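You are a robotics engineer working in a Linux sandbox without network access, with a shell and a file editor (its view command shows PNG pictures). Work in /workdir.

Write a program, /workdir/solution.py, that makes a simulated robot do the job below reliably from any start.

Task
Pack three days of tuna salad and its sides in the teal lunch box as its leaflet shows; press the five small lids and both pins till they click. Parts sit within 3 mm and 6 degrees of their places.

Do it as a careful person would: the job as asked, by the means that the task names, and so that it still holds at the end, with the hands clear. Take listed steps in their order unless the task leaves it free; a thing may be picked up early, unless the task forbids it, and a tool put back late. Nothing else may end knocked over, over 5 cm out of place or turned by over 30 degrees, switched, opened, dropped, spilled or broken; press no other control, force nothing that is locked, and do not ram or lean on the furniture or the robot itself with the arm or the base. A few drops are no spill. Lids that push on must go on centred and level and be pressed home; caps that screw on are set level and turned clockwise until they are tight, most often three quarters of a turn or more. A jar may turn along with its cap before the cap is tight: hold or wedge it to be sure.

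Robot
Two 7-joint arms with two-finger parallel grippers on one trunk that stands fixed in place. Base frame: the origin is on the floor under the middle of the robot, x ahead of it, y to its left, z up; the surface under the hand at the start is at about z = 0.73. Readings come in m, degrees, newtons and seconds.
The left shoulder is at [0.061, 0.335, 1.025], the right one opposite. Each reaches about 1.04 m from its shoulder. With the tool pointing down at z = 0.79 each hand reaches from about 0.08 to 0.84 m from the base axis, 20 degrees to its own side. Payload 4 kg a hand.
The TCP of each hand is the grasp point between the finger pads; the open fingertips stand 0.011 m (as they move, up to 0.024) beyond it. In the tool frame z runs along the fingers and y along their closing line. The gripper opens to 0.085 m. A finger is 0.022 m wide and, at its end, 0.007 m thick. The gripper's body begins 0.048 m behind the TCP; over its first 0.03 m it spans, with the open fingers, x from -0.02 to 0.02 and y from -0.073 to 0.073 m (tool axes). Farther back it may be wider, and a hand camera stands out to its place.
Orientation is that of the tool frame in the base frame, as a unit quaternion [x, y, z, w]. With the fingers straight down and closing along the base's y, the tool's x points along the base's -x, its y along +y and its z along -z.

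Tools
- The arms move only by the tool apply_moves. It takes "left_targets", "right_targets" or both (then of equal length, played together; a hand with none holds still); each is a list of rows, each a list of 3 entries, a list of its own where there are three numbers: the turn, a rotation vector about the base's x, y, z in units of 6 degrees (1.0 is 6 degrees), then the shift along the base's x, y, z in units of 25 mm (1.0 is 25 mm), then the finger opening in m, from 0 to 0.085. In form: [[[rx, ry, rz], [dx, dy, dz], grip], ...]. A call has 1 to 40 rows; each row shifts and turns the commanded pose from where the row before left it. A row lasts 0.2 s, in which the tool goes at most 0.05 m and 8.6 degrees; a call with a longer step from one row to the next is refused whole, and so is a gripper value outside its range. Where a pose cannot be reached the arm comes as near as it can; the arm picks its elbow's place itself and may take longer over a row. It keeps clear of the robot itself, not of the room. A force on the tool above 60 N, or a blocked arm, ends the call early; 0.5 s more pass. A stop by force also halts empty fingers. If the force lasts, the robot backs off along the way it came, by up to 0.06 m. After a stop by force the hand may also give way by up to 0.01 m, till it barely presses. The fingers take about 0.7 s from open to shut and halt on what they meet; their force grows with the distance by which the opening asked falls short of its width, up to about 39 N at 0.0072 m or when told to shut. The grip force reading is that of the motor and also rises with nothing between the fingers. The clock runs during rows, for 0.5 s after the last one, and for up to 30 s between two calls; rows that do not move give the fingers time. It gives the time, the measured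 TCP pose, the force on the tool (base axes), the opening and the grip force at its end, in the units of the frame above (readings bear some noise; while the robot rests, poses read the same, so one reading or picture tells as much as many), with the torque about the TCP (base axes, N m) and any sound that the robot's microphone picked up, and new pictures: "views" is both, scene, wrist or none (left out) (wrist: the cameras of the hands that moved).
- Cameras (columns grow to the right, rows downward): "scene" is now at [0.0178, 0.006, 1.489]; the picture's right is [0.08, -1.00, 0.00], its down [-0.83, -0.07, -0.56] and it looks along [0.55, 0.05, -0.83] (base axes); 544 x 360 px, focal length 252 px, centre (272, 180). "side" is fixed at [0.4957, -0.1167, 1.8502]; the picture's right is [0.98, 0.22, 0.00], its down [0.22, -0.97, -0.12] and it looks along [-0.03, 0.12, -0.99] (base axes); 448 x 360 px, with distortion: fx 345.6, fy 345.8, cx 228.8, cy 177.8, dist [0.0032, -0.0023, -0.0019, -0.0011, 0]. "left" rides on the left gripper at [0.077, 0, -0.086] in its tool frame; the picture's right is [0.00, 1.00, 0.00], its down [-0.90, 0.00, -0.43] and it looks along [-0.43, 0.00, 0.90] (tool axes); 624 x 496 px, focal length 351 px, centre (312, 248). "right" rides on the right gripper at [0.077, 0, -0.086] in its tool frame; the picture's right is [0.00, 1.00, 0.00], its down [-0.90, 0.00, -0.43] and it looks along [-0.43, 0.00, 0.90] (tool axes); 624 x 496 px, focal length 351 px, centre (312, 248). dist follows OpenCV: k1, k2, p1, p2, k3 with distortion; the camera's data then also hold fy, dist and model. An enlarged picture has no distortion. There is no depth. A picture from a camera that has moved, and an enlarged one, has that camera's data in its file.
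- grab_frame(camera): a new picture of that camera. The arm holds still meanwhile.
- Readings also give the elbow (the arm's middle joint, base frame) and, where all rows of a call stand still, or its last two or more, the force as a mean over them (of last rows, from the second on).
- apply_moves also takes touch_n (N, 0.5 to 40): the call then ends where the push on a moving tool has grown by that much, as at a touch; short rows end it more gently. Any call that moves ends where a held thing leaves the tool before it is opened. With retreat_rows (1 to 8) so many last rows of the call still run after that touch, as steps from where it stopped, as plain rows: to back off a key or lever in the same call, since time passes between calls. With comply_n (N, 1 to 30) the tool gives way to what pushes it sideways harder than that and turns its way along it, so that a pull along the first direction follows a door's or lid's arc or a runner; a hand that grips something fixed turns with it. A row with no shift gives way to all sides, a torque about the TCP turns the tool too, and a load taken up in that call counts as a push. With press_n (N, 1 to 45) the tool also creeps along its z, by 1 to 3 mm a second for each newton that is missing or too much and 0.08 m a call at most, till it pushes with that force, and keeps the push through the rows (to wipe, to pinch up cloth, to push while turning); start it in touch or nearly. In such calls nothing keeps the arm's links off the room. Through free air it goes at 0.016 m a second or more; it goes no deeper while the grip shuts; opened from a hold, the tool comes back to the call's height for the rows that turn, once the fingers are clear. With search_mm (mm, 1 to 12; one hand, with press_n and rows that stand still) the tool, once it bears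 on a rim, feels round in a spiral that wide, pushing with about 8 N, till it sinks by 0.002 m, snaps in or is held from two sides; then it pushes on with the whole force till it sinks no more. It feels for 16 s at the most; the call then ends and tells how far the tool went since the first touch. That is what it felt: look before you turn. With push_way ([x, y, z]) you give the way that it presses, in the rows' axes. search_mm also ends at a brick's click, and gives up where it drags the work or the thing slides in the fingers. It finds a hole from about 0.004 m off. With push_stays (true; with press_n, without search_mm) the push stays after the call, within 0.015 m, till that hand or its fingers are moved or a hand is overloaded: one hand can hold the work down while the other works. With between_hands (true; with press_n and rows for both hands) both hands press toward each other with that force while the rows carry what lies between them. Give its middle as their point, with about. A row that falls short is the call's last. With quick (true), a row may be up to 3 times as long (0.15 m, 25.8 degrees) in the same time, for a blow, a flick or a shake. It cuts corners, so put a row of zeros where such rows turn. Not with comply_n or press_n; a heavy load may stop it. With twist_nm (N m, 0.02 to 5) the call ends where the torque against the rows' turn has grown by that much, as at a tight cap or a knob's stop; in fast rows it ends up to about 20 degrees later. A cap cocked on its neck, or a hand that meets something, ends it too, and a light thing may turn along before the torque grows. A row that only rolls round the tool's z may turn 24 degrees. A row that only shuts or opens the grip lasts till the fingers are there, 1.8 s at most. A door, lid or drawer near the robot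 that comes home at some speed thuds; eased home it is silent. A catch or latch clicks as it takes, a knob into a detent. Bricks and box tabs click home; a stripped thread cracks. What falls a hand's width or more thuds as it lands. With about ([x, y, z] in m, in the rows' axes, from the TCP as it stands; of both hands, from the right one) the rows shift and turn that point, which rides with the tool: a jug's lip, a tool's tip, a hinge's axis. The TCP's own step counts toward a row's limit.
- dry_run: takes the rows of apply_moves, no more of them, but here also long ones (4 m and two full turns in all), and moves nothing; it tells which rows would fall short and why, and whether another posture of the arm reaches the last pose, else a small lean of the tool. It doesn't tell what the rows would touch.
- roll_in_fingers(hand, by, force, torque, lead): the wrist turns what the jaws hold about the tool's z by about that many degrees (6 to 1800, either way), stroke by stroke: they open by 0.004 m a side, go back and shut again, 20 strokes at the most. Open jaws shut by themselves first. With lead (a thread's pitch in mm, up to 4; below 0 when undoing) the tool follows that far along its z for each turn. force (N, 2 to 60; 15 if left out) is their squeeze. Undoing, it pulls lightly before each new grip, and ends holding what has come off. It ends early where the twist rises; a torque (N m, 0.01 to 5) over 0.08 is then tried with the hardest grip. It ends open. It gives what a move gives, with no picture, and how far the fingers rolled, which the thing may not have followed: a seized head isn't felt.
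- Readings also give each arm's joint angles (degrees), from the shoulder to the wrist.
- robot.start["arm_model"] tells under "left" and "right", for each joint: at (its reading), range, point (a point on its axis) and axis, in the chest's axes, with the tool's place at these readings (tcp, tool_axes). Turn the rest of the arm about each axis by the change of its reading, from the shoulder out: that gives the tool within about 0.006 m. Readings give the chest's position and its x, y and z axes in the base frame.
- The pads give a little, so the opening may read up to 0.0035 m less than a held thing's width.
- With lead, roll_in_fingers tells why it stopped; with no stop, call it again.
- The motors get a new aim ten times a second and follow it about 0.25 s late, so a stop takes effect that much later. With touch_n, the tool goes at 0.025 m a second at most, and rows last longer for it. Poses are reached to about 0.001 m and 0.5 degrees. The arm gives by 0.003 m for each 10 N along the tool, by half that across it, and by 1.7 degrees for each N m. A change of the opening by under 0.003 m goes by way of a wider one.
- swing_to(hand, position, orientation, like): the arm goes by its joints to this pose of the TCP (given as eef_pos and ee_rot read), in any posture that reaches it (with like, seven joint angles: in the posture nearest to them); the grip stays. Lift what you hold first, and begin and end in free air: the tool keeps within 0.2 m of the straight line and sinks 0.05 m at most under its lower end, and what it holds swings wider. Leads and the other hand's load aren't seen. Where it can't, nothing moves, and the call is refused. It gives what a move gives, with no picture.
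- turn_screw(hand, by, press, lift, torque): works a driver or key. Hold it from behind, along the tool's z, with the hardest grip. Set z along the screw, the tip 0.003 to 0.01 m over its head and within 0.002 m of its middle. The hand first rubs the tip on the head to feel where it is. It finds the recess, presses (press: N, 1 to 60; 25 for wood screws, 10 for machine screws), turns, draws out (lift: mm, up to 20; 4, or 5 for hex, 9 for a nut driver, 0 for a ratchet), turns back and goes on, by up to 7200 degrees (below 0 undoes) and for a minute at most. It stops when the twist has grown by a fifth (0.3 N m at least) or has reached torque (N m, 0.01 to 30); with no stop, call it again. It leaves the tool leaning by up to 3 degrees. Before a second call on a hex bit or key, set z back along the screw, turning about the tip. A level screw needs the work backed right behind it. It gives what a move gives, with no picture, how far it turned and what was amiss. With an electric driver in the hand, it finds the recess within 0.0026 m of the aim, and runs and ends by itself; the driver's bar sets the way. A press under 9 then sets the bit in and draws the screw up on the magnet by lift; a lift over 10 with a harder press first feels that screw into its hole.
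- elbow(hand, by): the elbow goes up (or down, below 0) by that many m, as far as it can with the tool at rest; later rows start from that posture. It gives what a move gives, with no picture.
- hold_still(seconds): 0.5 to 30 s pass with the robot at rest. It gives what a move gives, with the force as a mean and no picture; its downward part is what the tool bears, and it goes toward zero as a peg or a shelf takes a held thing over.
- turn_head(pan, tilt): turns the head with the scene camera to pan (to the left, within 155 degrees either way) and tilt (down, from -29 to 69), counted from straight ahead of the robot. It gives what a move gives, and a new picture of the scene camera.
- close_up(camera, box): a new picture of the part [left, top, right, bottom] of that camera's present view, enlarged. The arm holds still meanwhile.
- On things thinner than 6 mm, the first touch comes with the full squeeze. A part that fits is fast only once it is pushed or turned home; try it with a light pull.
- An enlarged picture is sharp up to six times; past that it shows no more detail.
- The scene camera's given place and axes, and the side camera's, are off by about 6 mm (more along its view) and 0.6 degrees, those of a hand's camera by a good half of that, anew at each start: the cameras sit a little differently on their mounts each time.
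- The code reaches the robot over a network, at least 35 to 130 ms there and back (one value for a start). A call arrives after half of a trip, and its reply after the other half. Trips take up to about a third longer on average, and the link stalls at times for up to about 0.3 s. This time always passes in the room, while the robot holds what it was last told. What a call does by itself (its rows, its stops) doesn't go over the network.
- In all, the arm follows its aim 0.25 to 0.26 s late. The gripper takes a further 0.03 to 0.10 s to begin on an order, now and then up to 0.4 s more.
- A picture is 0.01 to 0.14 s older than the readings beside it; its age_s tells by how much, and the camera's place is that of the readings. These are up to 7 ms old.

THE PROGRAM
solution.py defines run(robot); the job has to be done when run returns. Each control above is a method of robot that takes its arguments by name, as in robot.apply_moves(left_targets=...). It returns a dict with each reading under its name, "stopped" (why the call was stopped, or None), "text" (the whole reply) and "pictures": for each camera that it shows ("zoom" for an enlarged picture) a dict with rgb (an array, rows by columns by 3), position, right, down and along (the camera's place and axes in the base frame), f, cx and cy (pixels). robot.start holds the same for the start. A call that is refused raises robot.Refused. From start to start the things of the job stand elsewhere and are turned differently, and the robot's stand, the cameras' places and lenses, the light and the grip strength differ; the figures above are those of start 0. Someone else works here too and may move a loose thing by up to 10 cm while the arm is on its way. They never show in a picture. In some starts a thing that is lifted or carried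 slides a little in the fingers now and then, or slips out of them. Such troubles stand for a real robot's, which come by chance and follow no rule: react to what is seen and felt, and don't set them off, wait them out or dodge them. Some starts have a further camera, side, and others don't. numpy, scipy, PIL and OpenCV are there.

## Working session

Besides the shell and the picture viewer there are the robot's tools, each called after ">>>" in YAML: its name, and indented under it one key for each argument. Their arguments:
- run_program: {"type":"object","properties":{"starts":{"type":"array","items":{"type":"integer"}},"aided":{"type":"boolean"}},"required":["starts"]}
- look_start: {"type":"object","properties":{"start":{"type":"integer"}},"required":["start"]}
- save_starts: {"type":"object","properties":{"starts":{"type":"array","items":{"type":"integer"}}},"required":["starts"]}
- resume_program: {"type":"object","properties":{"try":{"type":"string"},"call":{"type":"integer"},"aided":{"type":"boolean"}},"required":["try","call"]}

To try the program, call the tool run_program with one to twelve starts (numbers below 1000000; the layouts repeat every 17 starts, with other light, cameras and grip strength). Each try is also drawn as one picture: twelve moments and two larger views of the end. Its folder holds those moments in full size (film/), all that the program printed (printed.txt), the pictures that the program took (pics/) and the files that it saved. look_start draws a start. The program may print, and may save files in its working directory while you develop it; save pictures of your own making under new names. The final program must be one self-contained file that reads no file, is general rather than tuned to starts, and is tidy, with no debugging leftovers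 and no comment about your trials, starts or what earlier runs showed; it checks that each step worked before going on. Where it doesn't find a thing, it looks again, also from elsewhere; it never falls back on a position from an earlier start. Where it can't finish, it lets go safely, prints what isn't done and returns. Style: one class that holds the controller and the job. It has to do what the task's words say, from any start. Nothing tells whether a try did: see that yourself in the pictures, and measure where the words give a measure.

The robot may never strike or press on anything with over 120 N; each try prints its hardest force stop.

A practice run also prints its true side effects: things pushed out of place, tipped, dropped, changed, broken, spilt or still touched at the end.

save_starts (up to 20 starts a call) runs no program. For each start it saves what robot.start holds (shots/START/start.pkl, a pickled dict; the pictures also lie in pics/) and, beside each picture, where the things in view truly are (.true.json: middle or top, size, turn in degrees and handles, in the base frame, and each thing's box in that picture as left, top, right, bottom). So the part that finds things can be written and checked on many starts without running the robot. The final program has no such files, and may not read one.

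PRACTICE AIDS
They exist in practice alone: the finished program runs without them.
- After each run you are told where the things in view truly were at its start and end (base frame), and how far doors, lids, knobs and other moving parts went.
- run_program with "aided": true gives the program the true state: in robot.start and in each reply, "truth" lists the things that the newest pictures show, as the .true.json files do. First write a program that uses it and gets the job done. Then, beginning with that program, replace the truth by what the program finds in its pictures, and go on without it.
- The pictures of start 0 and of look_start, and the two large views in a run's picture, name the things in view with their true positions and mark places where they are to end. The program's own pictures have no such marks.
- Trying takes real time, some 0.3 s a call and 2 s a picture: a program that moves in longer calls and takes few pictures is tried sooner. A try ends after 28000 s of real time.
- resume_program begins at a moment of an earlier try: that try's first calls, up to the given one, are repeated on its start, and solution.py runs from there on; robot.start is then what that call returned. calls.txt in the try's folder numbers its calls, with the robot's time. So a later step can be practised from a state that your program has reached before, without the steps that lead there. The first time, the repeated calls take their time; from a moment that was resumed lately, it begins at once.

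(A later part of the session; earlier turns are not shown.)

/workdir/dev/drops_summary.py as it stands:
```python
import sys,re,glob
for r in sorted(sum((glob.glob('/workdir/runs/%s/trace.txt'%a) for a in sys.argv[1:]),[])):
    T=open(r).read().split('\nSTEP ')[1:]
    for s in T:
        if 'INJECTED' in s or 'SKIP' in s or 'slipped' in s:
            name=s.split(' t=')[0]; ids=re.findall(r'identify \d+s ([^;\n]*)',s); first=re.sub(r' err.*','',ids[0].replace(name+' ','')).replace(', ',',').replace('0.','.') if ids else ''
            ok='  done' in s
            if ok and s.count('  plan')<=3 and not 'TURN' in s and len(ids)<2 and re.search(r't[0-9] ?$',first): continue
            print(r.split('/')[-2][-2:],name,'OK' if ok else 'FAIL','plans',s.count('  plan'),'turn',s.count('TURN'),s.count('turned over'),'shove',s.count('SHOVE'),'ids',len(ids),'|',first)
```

```bash
cd /workdir; sed -n 1,340p dev/p3_job.py
```

```text
# --------------------------------------------------------------------------------------------------------- job

TOUCH = 4
PAUSE = [[0, 0, 0], [0, 0, 0]]
TRIES = 12
# Sideways offsets in mm at which a part feels for its seat, one after the other.
FEELS = [(0, 0), (0, 0), (1.2, 0), (-1.2, 0), (0, 1.2), (0, -1.2), (2, 2), (-2, -2), (2, -2), (-2, 2)]


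class LunchPacker:
    """Works with one arm at a time while the other is parked. A RuntimeError stands for a setback."""

    def __init__(self, robot):
        self.robot, self.state, self.hand = robot, dict(robot.start), HANDS[0]
        self.opening, self.load = dict.fromkeys(HANDS, WIDEST), dict.fromkeys(HANDS)
        self.drifts = {hand: [] for hand in HANDS}
        self.mounts, self.gains = dict.fromkeys(HANDS, np.eye(4)), dict.fromkeys(HANDS, np.float32(1))
        self.things = [SimpleNamespace(name=name, number=number, shape=shape, pose=None, known=False, clicked=False,
                                       covered=False, misses=0) for name, shape in KINDS.items() for number in range(shape.count)]
        self.stack, self.floors, self.shunned = self.things[:1], FLOORS, []
        self.grid = grid_over(*TABLE)
        self.board, self.clutter, self.background = None, np.zeros((0, 3)), []

    # ---- moving

    def tool(self):
        axes = Rotation.from_quat(self.state[self.hand + "_ee_rot"]).as_matrix()
        return frame(self.state[self.hand + "_eef_pos"], axes)

    def width(self):
        return self.state[self.hand + "_width"]

    def play(self, rows, **guard):
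        """Runs rows of turn and shift; tells whether a touch ended them."""
        hand, thing = self.hand, self.load[self.hand]
        for first in range(0, len(rows), 40):
            targets = [[*row, self.opening[hand]] for row in rows[first:first + 40]]
            reply = self.robot.apply_moves(**{hand + "_targets": targets}, **guard)
            self.state.update(reply)
            if reply["stopped"]:
                break
        if thing:
            thing.pose = self.tool() @ thing.hold
            thing.clicked |= any(sound in str(reply.get("heard")) for sound in ("snap", "click"))
            if self.width() < thing.shape.width - (0.004 if thing.shape.width > 0.01 else 0.0017):
                self.load[hand], thing.known = None, False
                raise RuntimeError(f"the {thing.name} slipped out of the fingers")
        if reply["stopped"] and not guard:
            self.fail(self.tool(), reply["stopped"])
        return bool(reply["stopped"])

    def heading(self):
        """The tool's heading, counted on beyond a half turn the way that the wrist is wound."""
        heading = heading_and_lean(self.tool()[:3, :3])[0]
        wrist = self.state[self.hand + "_joint angles"][6] * self.state["arm_model"][self.hand]["axis"][6][2]
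        return heading if abs(heading) < 150 else heading % 360 - 360 * (wrist < 0)

    def move(self, *goals, start=None, pace=0.045, still=0, **guard):
        """Goes from the measured pose through the goals in straight lines."""
        here, heading, rows = self.tool() if start is None else start, self.heading(), []
        for goal in goals:
            poses = way(here, heading, goal, pace)
            rows += [[(Rotation.from_matrix(after[:3, :3] @ before[:3, :3].T).as_rotvec(degrees=True) / 6).tolist(),
                      ((after - before)[:3, 3] / 0.025).tolist()] for before, after in zip(poses, poses[1:])] + [PAUSE]
            here, heading = goal, heading_and_lean(goal[:3, :3])[0]
        return self.play(rows[:-1] + [PAUSE] * still, **guard)

    def route(self, goal):
        """The way to the goal: up as far as the things in between need, across, and down."""
        here, thing = self.tool(), self.load[self.hand]
        blocks = hand_blocks(self.width(), max(self.width(), self.opening[self.hand]))
        riding = [block(np.linspace(x0, x1, 9), np.linspace(-y, y, 9), [front]) for x0, x1, _, y, front in blocks]
        riding += [carry(thing.hold, thing.shape.body[::3])] if thing else []
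        level = min(SURVEY_HEIGHT, passing_height(self.grid, np.vstack([self.bodies(thing), self.clutter]),
                                                  way(here, self.heading(), goal, 0.01), np.vstack(riding)))

        def climb(pose):
            rise = level - pose[2, 3]
            top = within_reach(self.hand, raised(pose, rise))
            if rise < 0.003:
                return []
            straight = apart(top, raised(pose, rise))[0] < 0.001
            return [top] if straight else [within_reach(self.hand, raised(pose, min(rise, 0.05))), top]

        return climb(here) + climb(goal)[::-1] + [goal]

    def unwind(self):
        """Swings an arm that has tipped back over its shoulder into its usual posture."""
        swivel, lift = self.state[self.hand + "_joint angles"][:2]
        if abs(swivel) > 110 or lift < -15:
            goal = parking(self.hand)
            self.move(within_reach(self.hand, raised(self.tool(), SURVEY_HEIGHT - self.tool()[2, 3])))
            self.move(goal)
            self.state.update(self.robot.swing_to(
                hand=self.hand, position=goal[:3, 3].tolist(), like=PARKED_JOINTS,
                orientation=Rotation.from_matrix(goal[:3, :3]).as_quat().tolist()))

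    def travel(self, goal):
        for _ in range(2):
            self.unwind()
            self.move(*self.route(goal), still=2)
            if np.all(np.less(apart(self.tool(), goal), (0.012, 5))):
                return
        self.fail(goal, f"the {self.hand} arm falls short")

    def creep(self, goals, pace):
        """Goes slowly through the goals, guarded by touch; tells whether it touched something.

        From the second goal on it makes up only half of the error that it reads, as the rest is the joints' play.
        """
        start = self.tool()
        for goal in goals:
            if self.move(goal, start=start, pace=pace, touch_n=TOUCH):
                return True
            start = (goal + self.tool()) / 2
        return False

    def grip(self, opening):
        self.opening[self.hand] = opening
        self.play([PAUSE] * 2)

    def use(self, hand):
        if hand != self.hand:
            self.travel(parking(self.hand))
            self.hand = hand

    def fail(self, tool, why):
        """Gives up a try; later plans avoid this pose of the tool."""
        self.shunned.append((self.hand, tool))
        raise RuntimeError(why)

    # ---- looking

    def look(self):
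        picture = self.robot.grab_frame(camera=self.hand)["pictures"][self.hand]
        axes = Rotation.from_matrix(np.column_stack([picture[axis] for axis in ("right", "down", "along")]))
        felt = self.tool() @ MOUNT
        self.drifts[self.hand].append(np.r_[felt[:3, 3] - picture["position"],
                                            (Rotation.from_matrix(felt[:3, :3]) * axes.inv()).as_rotvec()])
        return self.develop(SimpleNamespace(
            hand=self.hand, rgb=np.ascontiguousarray(picture["rgb"], np.uint8), f=picture["f"], opening=self.width(),
            centre=np.array([picture["cx"], picture["cy"]]) - 0.5, place=np.array(picture["position"]), axes=axes))

    def develop(self, view):
        """Places a picture by the calibration and the arm's readings, balances it and masks the gripper."""
        drift = np.mean(self.drifts[view.hand][-8:], axis=0)
        view.tool = frame(view.place + drift[:3], (Rotation.from_rotvec(drift[3:]) * view.axes).as_matrix()) @ inv(MOUNT)
        view.pose, view.image = view.tool @ MOUNT @ self.mounts[view.hand], balanced(view.rgb, self.gains[view.hand])
        view.clear, view.colours = np.ones(view.rgb.shape[:2], np.uint8), colour_bits(view.image)
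        return blot_out(view, [carry(view.tool, piece) for piece in hand_pieces(view.opening)])

    def survey(self, hands, shift=(0, 0)):
        views = []
        for hand in hands:
            self.use(hand)
            self.opening[hand], own = WIDEST, []
            for x, y, heading, pitch in SURVEY:
                if hand == "left":
                    y, heading = 2 * MIDLINE - y, -heading
                self.travel(frame((x + shift[0], y + shift[1], SURVEY_HEIGHT), tool_axes(heading, pitch)))
                own.append(self.look())
            views += [self.develop(view) for view in own]
        return views

    def sightings(self, views, shape, area, floors, wanted):
        """Where a form of a part is seen in the area, each with a worth that exceeds 1 where there is little doubt."""
        upset, found = floors is not FLOORS, []
        sunk = {floor + shape.radius - shape.marks[0][2][0, 2] for floor in floors if shape.heart and upset}
        for rough in islice(colour_peaks(views, shape, area, {*floors, *sunk}), shape.count + 6):
            count = len(showing(views, upper_middle(shape, rough)[:3, 3]))
            if sum(seen.worth > 1 for seen in found) < wanted and count > 1 and self.is_vacant(shape, rough):
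                pose, sure = measure(views, shape, rough, floors, upset)
                like = likeness(views, shape, pose) - max(0, likeness(self.background, shape, pose))
                if sure > 0.4 and like > 0.25 and sure + like > 0.8 and (shape.round or tilt(pose) < 50):
                    found.append(SimpleNamespace(shape=shape, pose=pose, sure=sure,
                                                 worth=(sure + like) * count / (count + 1)))
        return found

    def identify(self, views, reach=1.0):
        """Finds the things whose places aren't known. One that was lost may have fallen, also on other things."""
        for name, shape in KINDS.items():
            wanted = [thing for thing in self.things if thing.name == name and not thing.known]
            if not wanted:
                continue
            if wanted[0].pose is None:
                found = self.sightings(views, shape, TABLE, FLOORS, len(wanted))
            else:
                area = (wanted[0].pose[:3, 3], reach) if reach < 0.5 else TABLE
                floors = tuple(np.arange(self.floors[0], solid(self.top())[:, 2].max() + 0.007, 0.012))
                found = [sighting for form in (shape, *UPSET.get(name, []))
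                         for sighting in self.sightings(views, form, area, floors, len(wanted))]
            for place in [middle_of(seen) for seen in sorted(found, key=lambda seen: -seen.worth)]:
                best = max((seen for seen in found if norm(middle_of(seen) - place) < 0.02), key=lambda seen: seen.sure)
                if wanted and self.is_vacant(best.shape, best.pose):
                    wanted[-1].shape = best.shape
                    self.record(wanted.pop(), best.pose)

    def is_vacant(self, shape, pose):
        middle = carry(pose, UP * shape.height / 2)
        return not any(inside(thing, middle, 0.002) for thing in self.things if thing.known and not thing.shape.large)

    def record(self, thing, pose):
        """Notes where a thing is; whatever is packed goes along with the lunch box."""
        pose = levelled(thing.shape, pose, self.floors)
        if thing is self.top() and thing.pose is not None:
            shift = pose @ inv(thing.pose)
            for packed in self.stack:
                packed.pose = shift @ packed.pose
        thing.pose, thing.known = pose, True

    def top(self):
        """The uppermost of box, tier and box lid that is packed."""
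        return [thing for thing in self.stack if thing.shape.large][-1]

    def map_table(self):
        """Calibrates the cameras, finds the parts, and maps the board and whatever else stands around."""
        views = self.survey(HANDS)
        self.mounts, self.gains = calibrate(views)
        views = [self.develop(view) for view in views]
        self.identify(views)
        self.find_lost()
        board = self.top().pose[2, 3]
        table, board = self.floors = board - (FLOORS[1] - FLOORS[0]), board
        self.board = cv2.morphologyEx(np.uint8(colour_layer(views, "wood", self.grid, board) > 0.4),
                                      cv2.MORPH_OPEN, np.ones((5, 5)))
        points = relief(views, self.grid, np.r_[table - 0.003:0.85:0.003, 0.85:1.0:0.006])
        points = points[points[:, 2] > board + 0.005]
        for thing in self.things:
            points = points[~inside(thing, np.minimum(points, (1, 1, solid(thing)[:, 2].max())), 0.01)]
            around = carry(thing.pose, thing.shape.body + np.sign(thing.shape.body) * 0.006)
            paint(self.board, self.grid, around, int(thing.shape.stands and abs(thing.pose[2, 3] - board) < 0.001))
        company = KDTree(points).query_ball_point(points, 0.025, return_length=True)
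        self.clutter = points[(points[:, 2] < board + 0.04) | (company > 50)]
        self.background = [blot_out(variant(view, rgb=None, image=None), map(solid, self.things)) for view in views]

    def find_lost(self):
        """Looks for things whose places aren't known: first with the nearer hand, then from elsewhere with both."""
        free = [hand for hand in HANDS if not self.load[hand]]
        for shift in ((0, 0), (0.04, 0.06), (0.02, -0.07), None):
            lost = [thing for thing in self.things if not thing.known]
            if not lost:
                return
            if shift is None:
                raise LookupError("can't find the " + ", the ".join(thing.name for thing in lost))
            near = {HANDS[int(thing.pose[1, 3] < MIDLINE)] for thing in lost if thing.pose is not None}
            hands = [hand for hand in free if hand in near and not any(shift)] or free
            self.identify(self.survey(hands, shift), reach=1.0 if any(shift) else 0.28)

    def refit(self, thing, views):
        """Measures a thing where it is believed to be; gives how far off that was, or None if it isn't there."""
        others = [other for other in self.things if other is not thing and other.known and (
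            any(other is load for load in self.load.values())
            or thing.shape.hollow and not other.shape.large and inside(thing, other.pose[:3, 3], 0))]
        views = [blot_out(view, map(solid, others)) for view in views]
        lean = 0.3 if thing.shape.large else 1.5
        pose, sure = best_fit(views, thing.shape, [thing.pose], (1, 1, 0.4, lean, lean, 0.7), (0.31, 0.25, 0.25))
        moved = best_fit(views, thing.shape, [thing.pose],
                         (6, 6, 0.5, 2, 2, 8) if tilt(thing.pose) > 45 else (3, 3, 2, lean, lean, 2))
        if moved[1] > sure + 0.05:
            pose, sure = moved
        if sure < 0.45 or not (thing.shape.round or thing in self.stack) and likeness(views, thing.shape, pose) < 0.1:
            return None
        off = misfit(thing.shape, pose, thing.pose)[0]
        self.record(thing, pose)
        return off

    def confirm(self, thing, views):
        """Makes sure that a thing is at rest where it is believed to be."""
        for _ in range(3):
            off = self.refit(thing, views)
            if off is not None and off < 0.0025:
                return
            if off is None:
                break
            views = [self.look()]
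        thing.known = False
        raise RuntimeError(f"the {thing.name} isn't where it was")

    def inspect(self, *things):
        """Confirms things that lie together, from two sides."""
        place = carry(things[0].pose, UP * things[0].shape.height) + (-0.04, 0, 0.09)
        tools = [frame(place + (0, 0.03 * side, 0), tool_axes(50 * side, 10)) for side in (1, -1)]
        self.use(min(HANDS, key=lambda hand: max(strain(hand, tool) for tool in tools) + 0.5 * (hand != self.hand)))
        self.opening[self.hand], views = WIDEST, []
        for tool in tools:
            self.travel(within_reach(self.hand, tool))
            views.append(self.look())
        for thing in things:
            self.confirm(thing, views)

    def check_hold(self, thing, view):
        """Measures how a thing sits in the fingers; gives how far and by what angle it has slid."""
        before, pads = view.tool @ thing.hold, view.tool @ frame((0, 0, fingertip(view.opening) - 0.003))

        def fit(sag, pitch, spread, doubt):
            guess = pads @ frame(axes=turn("y", pitch)) @ inv(pads) @ raised(before, -sag * MM)
            pose, sure = fit_edges([view], thing.shape.edges, guess, spread, view.tool)
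            return pose, sure - doubt - 0.002 * (abs(sag) + abs(pitch))

        fits = [fit(sag, 0, (0.7, 0.3, 2 if sag else 1, 0.7, 0.7, 0.5), 0) for sag in (0, 5, 10, -5)]
        fits += [fit(sag, 0, (2, 0.3, 2, 1, 3, 0.5), 0.04) for sag in (0, 7)]
        if max(sure for _, sure in fits) < 0.55:
            fits += [fit(sag, pitch, (4, 1, 4, 5, 6, 2), 0.04) for sag in (0, 7) for pitch in range(-45, 46, 15)]
        pose, sure = max(fits, key=lambda fit: fit[1])
        thing.hold, thing.firm = inv(view.tool) @ pose, sure > 0.45
        thing.pose = self.tool() @ thing.hold
        return misfit(thing.shape, pose, before)

    # ---- planning

    def bodies(self, but):
        return np.vstack([np.zeros((0, 3)), *(solid(thing) for thing in self.things if thing.known and thing is not but)])

    def failures(self, hand, tool):
        return sum(other == hand and np.all(np.less(apart(tool, failed), (0.06, 20))) for other, failed in self.shunned)

    def holds(self, thing, pose, grips):
        """For each hand and grip, the price of holding the thing at this pose, and its best turn about its own axis."""
        shape, floor = thing.shape, carry(pose, thing.shape.body)[:, 2].min()
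        around = grid_over(pose[:3, 3], 0.16, 0.008)
        hard = np.vstack([self.bodies(thing), cell_places(around, np.ones(around.size, bool), floor)])
        soft = np.vstack([self.clutter, cell_places(self.grid, self.board > 0, self.floors[1])[::3]])
        hard, soft = (points[(norm(points[:, :2] - pose[:2, 3], axis=1) < 0.13 + shape.radius)
                             & (points[:, 2] >= floor + spare)] for points, spare in ((hard, 0), (soft, 0.003)))
        blocks = hand_blocks(shape.width, shape.width + 0.006)
        prices, poses = np.full((len(HANDS), len(grips)), np.inf), {}
        for yaw in range(0, 360, 9 if shape.round else 360):
            turned = pose @ frame(axes=turn("z", yaw))
            for index, grip in enumerate(grips):
                tool = turned @ grip
                lean = 180 - tilt(tool)
                if lean > 63 or abs(tool[2, 1]) > 0.5:
                    continue
                gap, soft_gap = clearance(tool, blocks, hard), clearance(tool, blocks, soft)
                price = (lean / 60 + (lean / 55) ** 4 + abs(tool[2, 1]) + 3 * max(0, 1 - gap / 0.006) ** 2
                         + 10 * (gap < 0) + 2 * min(2.5, max(0, 1 - soft_gap / 0.006) ** 2) + (grip[1, 3] / 0.05) ** 2)
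                for row, hand in enumerate(HANDS):
                    effort = max(strain(hand, tool), strain(hand, tool @ frame((0, 0, -0.045))))
```

```bash
cd /workdir; sed -n 341,700p dev/p3_job.py
```

```text
                    total = price + 0.3 * effort + 3 * effort ** 4 + 1.5 * self.failures(hand, tool)
                    if effort < 1.2 and total < prices[row, index]:
                        prices[row, index], poses[row, index] = total, turned
        return SimpleNamespace(prices=prices, poses=poses)

    def room(self, thing, pose):
        """For each cell, the gap around the thing if it were shifted from this pose to there; below 0 it is blocked."""
        body, patch = carry(pose, thing.shape.body), grid_over(pose[:3, 3], 0.131)
        free, footprint = np.uint8((self.board > 0) == (body[:, 2].min() > np.mean(self.floors))), np.zeros(patch.size, np.uint8)
        for other in self.things:
            if other is not thing:
                paint(free, self.grid, solid(other), 0)
        free[cells_of(self.grid, self.clutter)] = 0
        paint(footprint, patch, body, 1)
        gaps = cv2.distanceTransform(free, cv2.DIST_L2, 5) - cv2.distanceTransform(1 - free, cv2.DIST_L2, 5)
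        return cv2.erode(gaps, footprint) * self.grid.cell

    def free_places(self, thing, pose, count):
        """This pose shifted to roomy places on the board, in reach of both arms, where the thing can be set down."""
        room = self.room(thing, pose)
        places, room = cell_places(self.grid, room > 0.006, pose[2, 3]), room[room > 0.006]
        far = np.max([norm((places - shoulder)[:, :2], axis=1) for shoulder in SHOULDERS.values()], axis=0)
        chosen = []
        for place in places[np.argsort(np.maximum(far - 0.66, 0) / 3 - np.minimum(room, 0.03) + 0.01 * far)]:
            if len(chosen) < count and all(norm(place - other) > 0.05 for other in chosen):
                chosen.append(place)
        return [frame(place, pose[:3, :3]) for place in chosen]

    def plan(self, thing, goal):
        """The first leg of the cheapest way to the goal: straight there, or by way of a free place for a new grip."""
        shape, holder = thing.shape, next((hand for hand in HANDS if self.load[hand]), None)
        lying = bool(shape.heart and tilt(thing.pose) > 45)
        grips = grips_on(shape, lying) + ([inv(thing.hold)] if holder else [])
        start = self.holds(thing, thing.pose, grips)
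        end = self.holds(thing, thing.pose if shape.fallen else facing_like(goal, thing.pose), grips)
        if shape.fallen and not shape.stands:
            end.prices += [[3 * strain(taker, frame(goal[:3, 3] + 0.05 * UP, FLAT)) ** 4] for taker in HANDS[::-1]]
        if holder:
            start.prices[:] = np.inf
            start.prices[HANDS.index(holder), -1] = 0
            end.prices[:, -1] += 5 * (not thing.firm)
        ends, on_board = [(0, end)], UP * self.floors[1]

        def cheapest(node):
            return min(((rest + np.min(node.prices + other.prices), other) for rest, other in ends), key=lambda way: way[0])

        for legs in (1, 2):
            if cheapest(start)[0] < start.prices.min() + end.prices.min() + legs:
                break
            if legs == 1:
                rests = [rest for yaw in range(0, 360, 360 if shape.round else 90) if shape.stands
                         for rest in self.free_places(thing, frame(on_board, turn("z", yaw)), 4 if shape.round else 2)]
                rests += [thing.home] if holder and shape.large else []
            else:
                rests = [rest for yaw in range(0, 360, 45) if lying
                         for rest in self.free_places(thing, laid_down(shape, on_board, yaw), 2)]
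            nodes = [self.holds(thing, rest, grips) for rest in rests]
            ends += [(1 + cheapest(node)[0], node) for node in nodes]
        price, node = cheapest(start)
        if not np.isfinite(price):
            return None
        choice = np.unravel_index(np.argmin(start.prices + node.prices), node.prices.shape)
        return SimpleNamespace(hand=HANDS[choice[0]], grip=grips[choice[1]], start=start.poses.get(choice),
                               end=node.poses[choice], final=node is end, blocked=start.prices[choice] > 10)

    # ---- handling

    def opening_at(self, thing, tool):
        """How wide the fingers open around a thing: by half of the room that is behind them, within bounds."""
        room = clearance(tool, hand_blocks(thing.shape.width, thing.shape.width), self.bodies(thing))
        return thing.shape.width + np.clip(room, 0.004, 0.009)

    def back_off(self, shape):
        self.move(within_reach(self.hand, self.tool() @ frame((0, 0, -shape.depth - 0.025))), still=2)

    def grasp(self, shape, tool):
        """Creeps in to the tool's pose and shuts the fingers; gives how far off they are, once they hold the part."""
        opening, deeper = self.opening[self.hand], 0.002 * (shape.height < 0.005)
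        self.creep([tool @ frame((0, 0, z)) for z in (-shape.depth - 0.003, deeper)], pace=0.004)
        if (inv(tool) @ self.tool())[2, 3] > -0.003:
            self.grip(0.0)
            if abs(self.width() - shape.width) < (0.003 if shape.width > 0.01 else 0.0015):
                return frame((inv(self.tool()) @ tool)[:3, 3] * (1, 0, 1))
            self.grip(opening)
        self.back_off(shape)
        return None

    def make_room(self, thing, tool):
        """If a taller neighbour leaves a finger no room, spreads the fingers over the thing to ease it aside."""
        shape, opening, around = thing.shape, self.opening[self.hand], self.bodies(thing)
        taller = around[around[:, 2] > solid(thing)[:, 2].max() + 0.004]
        if clearance(tool, hand_blocks(shape.width, opening), taller) < 0.001:
            self.grip(max(0.0, shape.width - 0.02))
            self.creep([tool @ frame((0, 0, -shape.depth - 0.003))], pace=0.004)
            self.grip(opening + 0.01)
            self.grip(opening)

    def shove(self, thing):
        """Pushes a thing that the fingers can't get at into the open, along or across its length."""
        body, middle, around = solid(thing), middle_of(thing), np.vstack([self.bodies(thing), self.clutter])
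        grips, room = grips_on(thing.shape, False), self.room(thing, thing.pose)
        x, y = np.linalg.svd((body - middle)[:, :2], full_matrices=False)[2][0]
        choices = []
        for yaw, far in product(np.degrees(np.arctan2(y, x)) + np.arange(0, 360, 90), (0.02, 0.04, 0.07, 0.11)):
            ahead = turn("z", yaw)[:, 0]
            path = np.linspace(0, far, 8)[:, None] * ahead
            gaps = room[cells_of(self.grid, thing.pose[:3, 3] + path)]
            price = min(20, self.holds(thing, frame(path[-1]) @ thing.pose, grips).prices.min()) + 10 * far
            price += 1500 * max(0, min(gaps[0], 0.004) - gaps.min() - 0.002)
            behind = middle + ahead * (np.min((body - middle) @ ahead) - 0.02)
            for hand, quarter in product(HANDS, range(0, 360, 90)):
                tool = frame([*behind[:2], body[:, 2].min() + fingertip(0)], tool_axes(yaw + quarter))
                tools = [frame(shift) @ tool for shift in (*path, path[-1] + 0.01 * ahead)]
                gap = min(clearance(raised(pose, 0.006), hand_blocks(0, 0), around) for pose in tools)
                effort = max(strain(hand, pose) for pose in tools)
                choices.append((price + 1500 * max(0, 0.003 - gap) + 3 * effort ** 4 + 5 * self.failures(hand, tool),
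                                hand, tool, (far + 0.007) * ahead))
        _, hand, tool, shift = min(choices, key=lambda choice: choice[0])
        self.use(hand)
        self.shunned.append((hand, tool))
        self.opening[hand] = 0.0
        self.approach(thing, tool, np.ptp(body[:, 2]) + 0.02)
        self.creep([raised(tool, 0.008), raised(tool, -0.004)], pace=0.003)
        self.move(raised(self.tool(), 0.0015))
        self.creep([frame(shift) @ self.tool()], pace=0.005)
        thing.known = False
        self.move(self.tool() @ frame((0, 0, -0.03)), still=2)

    def approach(self, thing, tool, distance):
        """Goes to that far before the tool's pose, or as much farther as the neighbours need."""
        blocks, around = hand_blocks(self.opening[self.hand], self.opening[self.hand]), self.bodies(thing)
        while clearance(tool @ frame((0, 0, -distance)), blocks, around) < 0.008:
            distance += 0.01
        self.travel(tool @ frame((0, 0, -distance)))

    def pick(self, thing, grip):
        thing.misses += 1
        self.opening[self.hand] = self.opening_at(thing, thing.pose @ grip)
        self.approach(thing, thing.pose @ grip, thing.shape.depth + 0.025)
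        self.confirm(thing, [self.look()])
        self.make_room(thing, thing.pose @ grip)
        off = self.grasp(thing.shape, thing.pose @ grip)
        if off is None:
            self.fail(thing.pose @ grip, f"the fingers didn't get hold of the {thing.name}")
        self.load[self.hand], thing.hold, thing.home, thing.taken = thing, off @ inv(grip), thing.pose, self.tool()
        thing.firm, thing.clicked, thing.misses = True, False, 0

    def release(self, thing):
        self.load[self.hand] = None
        self.grip(self.opening_at(thing, self.tool()))
        self.back_off(thing.shape)

    def put_back(self, thing):
        """Lowers a thing where it was picked up, however it now sits in the fingers, and lets go."""
        self.travel(within_reach(self.hand, raised(thing.taken, 0.05)))
        self.creep([raised(self.tool(), -0.06)], pace=0.004)
        self.release(thing)
        thing.known = False

    def turn_over(self, thing):
        """Passes a fallen thing to the other hand, which takes it by what should be its top."""
        giver, taker, shape = self.hand, HANDS[self.hand == "left"], KINDS[thing.name]
        self.travel(meeting(giver, shape.round))
        self.check_hold(thing, self.look())
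        middle = thing.pose @ frame(UP * thing.shape.height / 2)
        poses = [middle @ frame(axes=turn("z", yaw) @ turn("y", 180 if shape.round else 90)) @ frame(-UP * shape.height / 2)
                 for yaw in range(0, 360, 5 if shape.round else 180)]
        choices = [(pose, grip) for pose, grip in product(poses, grips_on(shape, False)) if tilt(grip) > 179
                   and (shape.round or abs((inv(self.tool()) @ pose @ grip)[0, 3]) > 0.04)]
        pose, grip = min(choices, key=lambda choice: round(apart(np.matmul(*choice), meeting(taker, shape.round))[1]))
        self.hand, self.opening[taker] = taker, shape.width + 0.016
        try:
            self.move(pose @ grip @ frame((0, 0, -0.06)), still=2)
            off = self.grasp(shape, pose @ grip)
            if off is None:
                raise RuntimeError(f"the {taker} hand didn't get hold of the {thing.name}")
        except RuntimeError:
            self.use(giver)
            raise
        self.hand = giver
        self.release(thing)
        self.use(taker)
        self.load[taker], thing.shape, thing.pose, thing.hold, thing.firm = thing, shape, pose, off @ inv(grip), True

    def hover(self, thing, goal, rise):
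        """Carries the thing to above the goal and measures how it sits in the fingers there."""
        self.travel(raised(goal @ inv(thing.hold), rise))
        view, firm = self.look(), thing.firm
        if np.any(np.greater(self.check_hold(thing, view), (0.012, 10))) and thing.firm or firm > thing.firm:
            raise RuntimeError(f"the {thing.name} has slid in the fingers")
        return view

    def set_down(self, thing, goal):
        """Puts the thing on the board, to be gripped anew."""
        self.hover(thing, goal, 0.03)
        tool = goal @ inv(thing.hold)
        self.creep([raised(tool, 0.012), raised(tool, -0.005)], pace=0.002)
        if thing.firm and abs(thing.pose[2, 3] - goal[2, 3]) > 0.006:
            self.fail(tool, f"the {thing.name} didn't come to rest on the board")
        self.release(thing)
        self.confirm(thing, [self.look()])

    def lower(self, thing, goal, step):
        """Lowers the thing into its seat and presses it home; tells whether it is in far enough to be let go."""
        tool = goal @ inv(thing.hold)
        self.creep([raised(tool, height) for height in (step.entry + 0.01, step.entry + 0.003, -0.01)], pace=0.002)
        left = thing.pose[2, 3] - goal[2, 3]
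        if step.push and left < step.entry - 0.002 and (not thing.clicked if thing.shape.clicks else left > 0.0015):
            self.move(raised(self.tool(), -max(left, 0.004) - 0.0008 * step.push), pace=0.002, touch_n=step.push)
            left = thing.pose[2, 3] - goal[2, 3]
        return thing.clicked or left < max(0.0028, step.entry / 4)

    def seat(self, thing, goal, base, step):
        """Puts the thing into its place on the base, which is measured once more from above it."""
        top, place = self.top(), inv(base.pose) @ goal
        rise = max(step.entry, solid(top)[:, 2].max() - goal[2, 3] if top.shape.hollow else 0) + 0.02
        view = self.hover(thing, goal, rise)
        for x, y in FEELS:
            if not thing.shape.large:
                self.confirm(top, [view])
            if base.shape.round:
                self.refit(base, [view])
            goal = frame((x * MM, y * MM, 0)) @ base.pose @ place
            if self.lower(thing, goal, step):
                self.release(thing)
                if thing.clicked or not thing.shape.clicks:
                    thing.pose = base.pose @ place
                if not thing.shape.clicks:
                    self.verify(thing)
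                return
            self.move(raised(self.tool(), goal[2, 3] + rise - thing.pose[2, 3]), pace=0.01, still=2)
            view = self.look()
            self.check_hold(thing, view)
        thing.firm = False
        self.fail(goal @ inv(thing.hold), f"the {thing.name} doesn't go into its place")

    def verify(self, thing):
        """Measures a thing that has just been let go; a long one shows its height and lean only from the sides."""
        if thing.shape.large or not thing.shape.stands:
            self.inspect(thing)
        else:
            view = self.look()
            self.refit(self.top(), [view])
            self.confirm(thing, [view])

    def is_packed(self, thing, base, step):
        """Whether a thing has clicked home or is seen in its place; a near miss gets a second look."""
        if any(self.load.values()) or thing.shape.fallen:
            return False
        if thing.shape.clicks:
            return thing.clicked
        off = np.divide(misfit(thing.shape, thing.pose, base.pose @ step.seat), (0.0028, 4)).max()
        if 1 < off < 2 and not thing.shape.large:
            self.inspect(thing, self.top())
            off = np.divide(misfit(thing.shape, thing.pose, base.pose @ step.seat), (0.0028, 4)).max()
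        return off <= 1

    def choose(self, name):
        """The next part of a kind: one that has fallen into the lunch box, else upright ones from left to right."""
        return max((thing for thing in self.things if thing.name == name and thing not in self.stack),
                   key=lambda thing: (inside(self.top(), middle_of(thing), 0.005), not thing.shape.fallen, thing.pose[1, 3]))

    def pack(self, step):
        """Does one step of the leaflet, and tries again after a setback."""
        base = next(thing for thing in self.stack if thing.name == step.on and not thing.covered)
        thing = self.choose(step.name)
        for _ in range(TRIES):
            try:
                self.find_lost()
                in_hand = any(self.load.values())
                if thing.shape.fallen and not in_hand:
                    thing = self.choose(step.name)
                if self.is_packed(thing, base, step):
                    thing.pose, base.covered = facing_like(thing.pose, base.pose @ step.seat), base.shape.round
                    self.stack.append(thing)
                    return
                if thing.shape.large and not in_hand:
                    self.inspect(self.top())
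                leg = self.plan(thing, base.pose @ step.seat)
                if not leg and in_hand:
                    self.put_back(thing)
                    continue
                in_holder = not (thing.shape.stands or thing.shape.fallen or tilt(thing.pose) > 20)
                if not leg or thing.misses >= (2 if leg.blocked else 3) and not in_holder:
                    thing.misses = 0
                    self.shove(thing)
                    continue
                self.use(leg.hand)
                if not in_hand:
                    thing.pose = leg.start
                    self.pick(thing, leg.grip)
                if thing.shape.fallen:
                    self.turn_over(thing)
                elif leg.final:
                    self.seat(thing, leg.end, base, step)
                else:
                    self.set_down(thing, leg.end)
            except (RuntimeError, self.robot.Refused) as setback:
                print(f"Trying again: {setback}.")
        raise LookupError(f"the {step.name} couldn't be put in its place")

    def finish(self):
        """Puts back what is still held and takes the hands clear."""
        for hand in HANDS:
            if self.load[hand]:
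                self.use(hand)
                self.put_back(self.load[hand])
        self.travel(parking(self.hand))

    def run(self):
        done = 0
        try:
            self.map_table()
            for step in STEPS:
                self.pack(step)
                done += 1
            print("The lunch box is packed and pinned shut.")
        except (LookupError, RuntimeError, self.robot.Refused) as trouble:
            print(f"Stopped: {trouble}. Not done: {', '.join(step.name for step in STEPS[done:])}.")
        try:
            self.finish()
        except (RuntimeError, self.robot.Refused) as trouble:
            print(f"The hands aren't clear: {trouble}.")


def run(robot):
    LunchPacker(robot).run()
```

```bash
cd /workdir; cat dev/drops.py dev/focus.py; cat dev/st; python3 dev/drops_summary.py '026_*' | cut -c1-220
```

```text
CHANCE = {'ice pack': .8, 'tub': .35, 'orange lid': .3, 'tier': .4, 'red lid': .35, 'divider': .6, 'crackers': .8, 'box lid': .4, 'pin': .6}
class Dropper(Dbg):
    """Practice only: lets things go on the way, to exercise the recovery."""
    def __init__(s, robot):
        super().__init__(robot); s.rng = np.random.default_rng(int(robot.start['pictures']['scene']['rgb'].sum()) % 99991); s.armed = False
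    def pack(s, step):
        s.armed = s.rng.random() < CHANCE.get(step.name, .3)
        try: super().pack(step)
        except (StopIteration, ValueError) as e: say('SKIP', step.name, repr(e), traceback.format_exc()[-300:] * isinstance(e, ValueError))
        except LookupError as e:
            print('SKIPPED', step.name, e); s.finish(); s.opening = dict.fromkeys(HANDS, WIDEST)
            for t in [t for t in s.things if not t.known] or [s.choose(step.name)]:
                if t in s.stack: raise
                s.things.remove(t)
    def play(s, rows, **guard):
        t = s.load[s.hand]
        if s.armed and t and not guard and len(rows) > 6:
            s.armed = False; k = int(s.rng.integers(1, min(len(rows) - 3, 34))) if s.rng.random() < .3 else int(s.rng.integers(1, 4))
            rows = (rows + [PAUSE] * 6)[:k + 4]
            s.state.update(s.robot.apply_moves(**{s.hand + '_targets': [[*r, min(.085, t.shape.width + .012) if k <= i < k + 3 else 0.0] for i, r in enumerate(rows)]}))
            say('   INJECTED drop of', t.name, 'row', k, 'at', _pp(s.tool()))
            return super().play([PAUSE] * 3)
        return super().play(rows, **guard)
JOB = Dropper
STEPS[:] = [q for q in STEPS if q.name in ('ice pack', 'tier', 'divider', 'crackers', 'box lid', 'pin')]
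CHANCE.update({'ice pack': 1, 'tier': 0, 'divider': .7, 'crackers': .4, 'box lid': 0, 'pin': .9})
T0 = time.time()
class Focus(Dropper):
    def pack(s, step):
        s.t0 = time.time()
        if s.t0 - T0 < 3000: super().pack(step)
    def plan(s, t, goal):
        if time.time() - s.t0 > 900: raise LookupError('TIME')
        return super().plan(t, goal)
JOB = Focus
#!/bin/bash
# st RUN NAME [nth] [maxlines]: trace of one step, compact
W=${W:-150} /workdir/dev/lg /workdir/runs/$1 | awk -v n="STEP $2 t" -v k=${3:-1} '/^STEP/{p=0; if (index($0,n)==1 && ++c==k) p=1} p' | grep -v -e "carry at" -e "sightings .* \[\]" -e "^!! Trying again: the .* slipped" -e "SHORT travel [0-9]\.[0-9]mm" | sed -e 's/^ *//' -e 's/, /,/g' -e 's/0\.\([0-9][0-9][0-9]*\)/.\1/g' -e 's/ (.*s) t=.*//' -e 's/ -> .* FINAL/ F/' -e 's/ strain.*//' -e 's/!! Trying again: /!! /' | head -${4:-60}
35 ice pack OK plans 9 turn 2 1 shove 2 ids 5 | FALLEN [.467,.221,.759] t49 
35 divider FAIL plans 12 turn 0 0 shove 0 ids 2 | [.379,.244,.784] t28 
35 divider OK plans 3 turn 1 1 shove 0 ids 1 | FALLEN [.346,.224,.756] t0 
35 pin OK plans 2 turn 0 0 shove 0 ids 2 | MISSING
35 pin OK plans 8 turn 0 0 shove 0 ids 4 | [.352,-.024,.766] t83 
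36 ice pack FAIL plans 4 turn 0 0 shove 2 ids 5 | [.495,.122,.75] t38 
36 crackers OK plans 3 turn 0 0 shove 0 ids 2 | [.445,.269,.742] t0 
36 pin OK plans 7 turn 0 0 shove 0 ids 3 | [.58,.19,.844] t84 
36 pin FAIL plans 6 turn 0 0 shove 0 ids 7 | [.453,.073,.741] t82 
37 ice pack OK plans 5 turn 1 1 shove 2 ids 4 | [.492,.235,.75] t36 
37 divider OK plans 3 turn 1 1 shove 0 ids 2 | FALLEN [.469,.273,.742] t0 
38 ice pack OK plans 7 turn 1 1 shove 1 ids 4 | [.542,.12,.752] t49 
38 divider OK plans 3 turn 1 1 shove 0 ids 1 | FALLEN [.467,.128,.757] t0 
38 pin FAIL plans 5 turn 0 0 shove 1 ids 4 | [.555,-.047,.742] t83 
40 ice pack FAIL plans 12 turn 0 0 shove 3 ids 4 | [.55,.169,.753] t0 
40 divider FAIL plans 1 turn 0 0 shove 0 ids 3 | MISSING
40 pin OK plans 2 turn 0 0 shove 0 ids 2 | MISSING
40 pin FAIL plans 4 turn 0 0 shove 1 ids 6 | MISSING
41 ice pack OK plans 5 turn 1 1 shove 0 ids 2 | FALLEN [.457,.223,.751] t22 
41 divider OK plans 3 turn 1 1 shove 0 ids 1 | FALLEN [.477,.23,.743] t0 
41 pin FAIL plans 9 turn 0 0 shove 2 ids 6 | MISSING
41 pin OK plans 3 turn 0 0 shove 0 ids 3 | MISSING
44 ice pack OK plans 5 turn 0 0 shove 1 ids 2 | [.4,.269,.747] t29 
44 divider FAIL plans 3 turn 0 0 shove 0 ids 6 | FALLEN [.354,.276,.751] t28 
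44 divider FAIL plans 9 turn 2 1 shove 2 ids 6 | FALLEN [.36,.292,.75] t22 
45 ice pack OK plans 4 turn 1 1 shove 0 ids 1 | FALLEN [.456,.272,.752] t25 
45 divider OK plans 4 turn 1 1 shove 0 ids 1 | FALLEN [.404,.278,.756] t0 
45 pin FAIL plans 3 turn 0 0 shove 0 ids 4 | MISSING
47 ice pack OK plans 5 turn 1 1 shove 0 ids 2 | FALLEN [.413,.315,.75] t18 
47 pin FAIL plans 2 turn 0 0 shove 0 ids 6 | MISSING
49 ice pack OK plans 7 turn 1 1 shove 0 ids 2 | FALLEN [.51,.161,.742] t0 
49 divider FAIL plans 12 turn 0 0 shove 3 ids 2 | FALLEN [.338,.152,.73] t0 
49 pin FAIL plans 12 turn 0 0 shove 0 ids 2 | [.387,-.027,.74] t80 
49 pin FAIL plans 11 turn 0 0 shove 0 ids 3 | [.402,-.058,.781] t107 
```

```bash
cd /workdir; cat dev/debug.py; cat dev/t31.py; cat dev/show.py
```

```text
import resource, pickle, time, traceback, builtins
NAMES={'box':'teal lunch box','tier':'green upper tier','box lid':'lunch box lid','ice pack':'ice pack','crackers':'cracker stack','divider':'tier divider','orange lid':'salad tub lid','tub':'tuna salad tub','onion':'diced onion pot','celery':'diced celery pot','mustard':'mustard pot','mayonnaise':'mayonnaise pot'}
np.set_printoptions(suppress=True, linewidth=200)
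TRACE = []
def say(*a): TRACE.append(' '.join(map(str, a)))
def print(*a):
    say('!!', *a)
    if not a[0].startswith('Trying'): builtins.print(' '.join(map(str, a))[:170])
def _mm(v): return np.round(np.asarray(v) * 1000, 1).tolist()
def _pp(p):
    h, l = heading_and_lean(p[:3, :3]); return '%s h%.0f l%.0f' % (np.round(p[:3, 3], 3).tolist(), h, np.degrees(norm(l)))
def form_of(t): return [t.shape is q for q in (KINDS[t.name], *UPSET.get(t.name, []))].index(True)
_fit = fit_edges
LAST = []
def fit_edges(views, edges, pose, *a, **k):
    r = _fit(views, edges, pose, *a, **k); LAST.append((views, pose, r)); del LAST[:-22]; return r
class Spy:
    def __init__(s, robot, job): s._r, s._j, s.start, s.Refused, s.n = robot, job, robot.start, robot.Refused, 0
    def __getattr__(s, name):
        def call(**k):
            s.n += 1; r = getattr(s._r, name)(**k)
            if r.get('truth'): s._j.truth = r['truth']
            if r.get('heard') or r.get('stopped'): say('      call', s.n, 'heard', r.get('heard'), '|', (r.get('stopped') or '')[:150], '| F', r.get(s._j.hand + '_force'))
            extra = [q for q in r if 'reach' in q or 'short' in q]
            if extra: say('      call', s.n, [(q, r[q]) for q in extra])
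            return r
        return call
class Dbg(LunchPacker):
    def __init__(s, robot):
        s.truth, s.log, s.nview = [], [], 0
        super().__init__(Spy(robot, s))
    def err(s, t):
        c = carry(t.pose, UP * t.shape.height / 2)
        T = [np.subtract(c, q['centre']) for q in s.truth if q['name'] == NAMES.get(t.name)]
        return 'err %s' % _mm(min(T, key=norm)) if T and norm(min(T, key=norm)) < 0.03 else ''
    def look(s):
        v = super().look(); s.nview += 1; v.no = s.nview; return v
    def keep(s, tag, t, views, before, after, sure):
        s.log.append(dict(tag=tag, name=t.name, fallen=form_of(t), before=before, after=after, sure=sure, truth=s.truth, time=s.state['time'], call=s.robot.n, things=[(t.name, t.pose, t.known, any(t is q for q in s.stack), form_of(t)) for t in s.things], floors=s.floors, views=[
            dict(no=v.no, hand=v.hand, jpg=cv2.imencode('.jpg', v.rgb[:, :, ::-1], [1, 95])[1], clear=cv2.imencode('.png', v.clear)[1], pose=v.pose, tool=v.tool, f=v.f, centre=v.centre, gain=s.gains[v.hand], opening=v.opening) for v in views]))
        return len(s.log) - 1
    def identify(s, views, *a, **k):
        lost = [t for t in s.things if not t.known]; t0 = time.time(); was = [(s.things.index(t), t.pose) for t in lost]
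        super().identify(views, *a, **k)
        k = s.keep('survey', s.things[0], views, was, [(t.name, t.pose) for t in s.things], 0)
        say('#%d identify %.0fs' % (k, time.time() - t0), '; '.join('%s%s %s t%.0f %s' % (t.name, ' FALLEN' * t.shape.fallen, np.round(t.pose[:3, 3], 3).tolist(), tilt(t.pose), s.err(t)) if t.known else t.name + ' MISSING' for t in sorted(lost, key=lambda t: (t.known, t.known and tilt(t.pose) < 1))))
    def sightings(s, views, shape, area, floors, wanted):
        f = super().sightings(views, shape, area, floors, wanted)
        if floors != FLOORS: say('    sightings', 'fallen' if shape.fallen else 'upright', ['%.2f/%.2f %s t%.0f' % (q.worth, q.sure, np.round(q.pose[:3, 3], 3).tolist(), tilt(q.pose)) for q in f])
        return f
    def turn_over(s, t):
        say('  TURN OVER', t.name, 'call', s.robot.n); super().turn_over(t); say('  turned over', s.state['left_joint angles'], s.state['right_joint angles'])
    def map_table(s):
        super().map_table(); say('mapped', s.state['time'], len(s.clutter), s.floors)
        s.log.append(dict(tag='map', clutter=s.clutter, board=s.board, things=[(t.name, t.pose) for t in s.things]))
    def refit(s, t, views):
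        before = t.pose; off = super().refit(t, views); wide = bool(LAST[-1][2][1] > LAST[-2][2][1] + 0.05); V, _, (pose, sure) = LAST[-1 if wide else -2]
        say('   #%d refit %s sure %.2f%s like %.2f d %s tilt %.1f %s' % (s.keep('refit', t, V, before, pose, sure), t.name, sure, 'w' * wide, likeness(V, t.shape, pose), _mm((pose - before)[:3, 3]), tilt(pose), s.err(t)))
        return off
    def check_hold(s, t, view):
        before = t.hold; LAST.clear(); r = super().check_hold(t, view); d = t.hold @ inv(before); sure = max(l[2][1] for l in LAST)
        say('   #%d hold %s sure %.2f%s d %s rot %s %s' % (s.keep('hold', t, [view], view.tool @ before, view.tool @ t.hold, sure), t.name, sure, ' WIDE' * (len(LAST) > 6), _mm(d[:3, 3]), np.round(Rotation.from_matrix(d[:3, :3]).as_rotvec(degrees=True), 1).tolist(), s.err(t)))
        return r
    def plan(s, t, goal):
        t0 = time.time(); leg = super().plan(t, goal)
        if not leg: return say('  NO PLAN', t.name, _pp(t.pose))
        say('  plan %s %s %s -> %s %s (%.1fs) t=%.0f' % (t.name, leg.hand, _pp(leg.start @ leg.grip) if leg.start is not None else '-', _pp(leg.end @ leg.grip), ('FINAL' if leg.final else 'rest') + ' BLOCKED' * bool(leg.blocked), time.time() - t0, s.state['time']))
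        return leg
    def route(s, goal):
        r = super().route(goal)
        if s.load[s.hand]: say('    carry at %.3f' % max(p[2, 3] for p in r))
        return r
    def travel(s, goal):
        try: super().travel(goal)
        finally:
            d, a = apart(s.tool(), goal)
            if d > 0.007 or a > 2: say('   SHORT travel %.1fmm %.1fdeg' % (d * 1000, a), s.hand, _pp(goal), 'at', _pp(s.tool()), 'strain %.2f' % strain(s.hand, goal), s.state[s.hand + '_joint angles'], 'w', s.width())
    def make_room(s, t, tool):
        n = s.robot.n; super().make_room(t, tool)
        if s.robot.n > n: say('    SPREAD', s.state[s.hand + '_force'])
    def shove(s, t):
        say('  SHOVE', t.name, np.round(middle_of(t), 3), 'call', s.robot.n); super().shove(t); say('    shoved', s.hand, _pp(s.shunned[-1][1]), 'to', _pp(s.tool()))
    def put_back(s, t):
        say('  PUT BACK', t.name); super().put_back(t)
    def unwind(s):
        n, j = s.robot.n, s.state[s.hand + '_joint angles']; super().unwind()
        if s.robot.n > n: say('  UNWIND', s.hand, j, s.state[s.hand + '_joint angles'])
    def grip(s, opening):
        super().grip(opening)
        if not opening: say('    width', s.width(), s.state[s.hand + '_finger_force'])
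    def lower(s, t, goal, step):
        ok = super().lower(t, goal, step)
        say('    lower', ok, _mm((t.pose - goal)[:3, 3]), 'F', s.state[s.hand + '_force'], 'clicked', t.clicked)
        return ok
    def pack(s, step):
        say('STEP', step.name, 't=%.0f' % s.state['time'], 'call', s.robot.n)
        super().pack(step)
        t = s.stack[-1]; say('  done', t.name, 'in box frame', _mm((inv(s.stack[0].pose) @ t.pose)[:3, 3]))
JOB = Dbg
def run(robot):
    job = JOB(robot)
    try: job.run()
    except Exception: builtins.print(traceback.format_exc()[-600:]); say(traceback.format_exc())
    say('END t=%.0f' % job.state['time'], 'pictures', job.nview, 'cpu %.0f' % time.process_time(), 'MB', resource.getrusage(0).ru_maxrss // 1024)
    open('trace.txt', 'w').write('\n'.join(TRACE) + '\n')
    pickle.dump(job.log, open('log.pkl', 'wb'))
# t31.py RUN IDX KIND [x y z]: replay a logged re-survey; show crops round a point
from t14 import *
import show
def setup(run,idx):
    e=show.log(run)[idx]; V=show.views(e); j=job(); j.floors=tuple(e['floors']); j.stack=[]
    for t,(n,p,k,st,fa) in zip(j.things,e['things']):
        t.pose,t.known=p,k; t.shape=[KINDS[n],*UPSET.get(n,[])][int(fa)]
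        if st: j.stack.append(t)
    for i,p in e['before']: j.things[i].pose,j.things[i].known,j.things[i].shape=p,False,KINDS[j.things[i].name]
    return j,V
if __name__=='__main__':
    j,V=setup(sys.argv[1],int(sys.argv[2])); name=sys.argv[3]; w=[t for t in j.things if t.name==name and not t.known][0]
    floors=tuple(np.arange(j.floors[0], solid(j.top())[:,2].max()+0.007,0.012))
    for form in (KINDS[name],*UPSET.get(name,[]))[int(os.environ.get('FROM',0)):]:
        if not form: continue
        sunk={f+form.radius-form.marks[0][2][0,2] for f in floors if form.heart}
        for rough in islice(colour_peaks(V,form,(w.pose[:3,3],0.28),{*floors,*sunk}),form.count+6):
            s=''
            if j.is_vacant(form,rough):
                pose,sure=measure(V,form,rough,floors,True); s=(pose[:3,3].round(3).tolist(),round(tilt(pose)),round(float(sure),2),round(likeness(V,form,pose),2))
            print(rough[:3,3].round(3),len(showing(V,upper_middle(form,rough)[:3,3])),round(likeness(V,form,rough),2),s)
        print()
    if sys.argv[4:]:
        p=np.array(list(map(float,sys.argv[4:7]))); ims=[]; col=KINDS[name].marks[0][0]
        for v in showing(V,p)[:6]:
            c=project(v,p); r=0.07*v.f/((p-v.pose[:3,3])@v.pose[:3,2]); M=np.array([[100/r,0,100-c[0]*100/r],[0,100/r,100-c[1]*100/r]])
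            ims.append(np.vstack([cv2.warpAffine(np.uint8(np.clip(v.image,0,255)),M,(200,200)),np.dstack([cv2.warpAffine(colour_map(v,col)*255,M,(200,200))]*3)]))
        cv2.imwrite('/tmp/a.png',np.hstack(ims)[:,:,::-1])
# show.py RUN idx... : crops of logged fits (yellow: after)
from tt import *
def views(e):
    V=[]
    for d in e['views']:
        v=SimpleNamespace(**d); v.rgb=cv2.imdecode(d['jpg'],1)[:,:,::-1].copy(); v.image=balanced(v.rgb,np.float32(d['gain'])); v.clear=cv2.imdecode(d['clear'],0); v.colours=colour_bits(v.image); V.append(v)
    return V
_c={}
def log(run):
    if run not in _c: _c[run]=pickle.load(open(f'/workdir/runs/{run}/log.pkl','rb'))
    return _c[run]
if __name__=='__main__':
    ims=[];L=[]; size=300; cols=4
    for a in sys.argv[1:]:
        if 'start' in a: run=a; continue
        if a[0]=='s': size=int(a[1:]); cols=1200//size; continue
        e=log(run)[int(a.rstrip('f'))]
        for v in views(e):
            ims.append(cv2.resize(v.rgb,(size,size*496//624),interpolation=cv2.INTER_AREA) if a[-1]=='f' else crop(v,[KINDS[e['name']],*UPSET.get(e['name'],[])][int(e.get('fallen',0))],e['after'],size)); L.append(run[-3:]+' #'+a+' '+e['tag'])
    data.sheet(ims,'/tmp/a.png',cols,1,L)
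```

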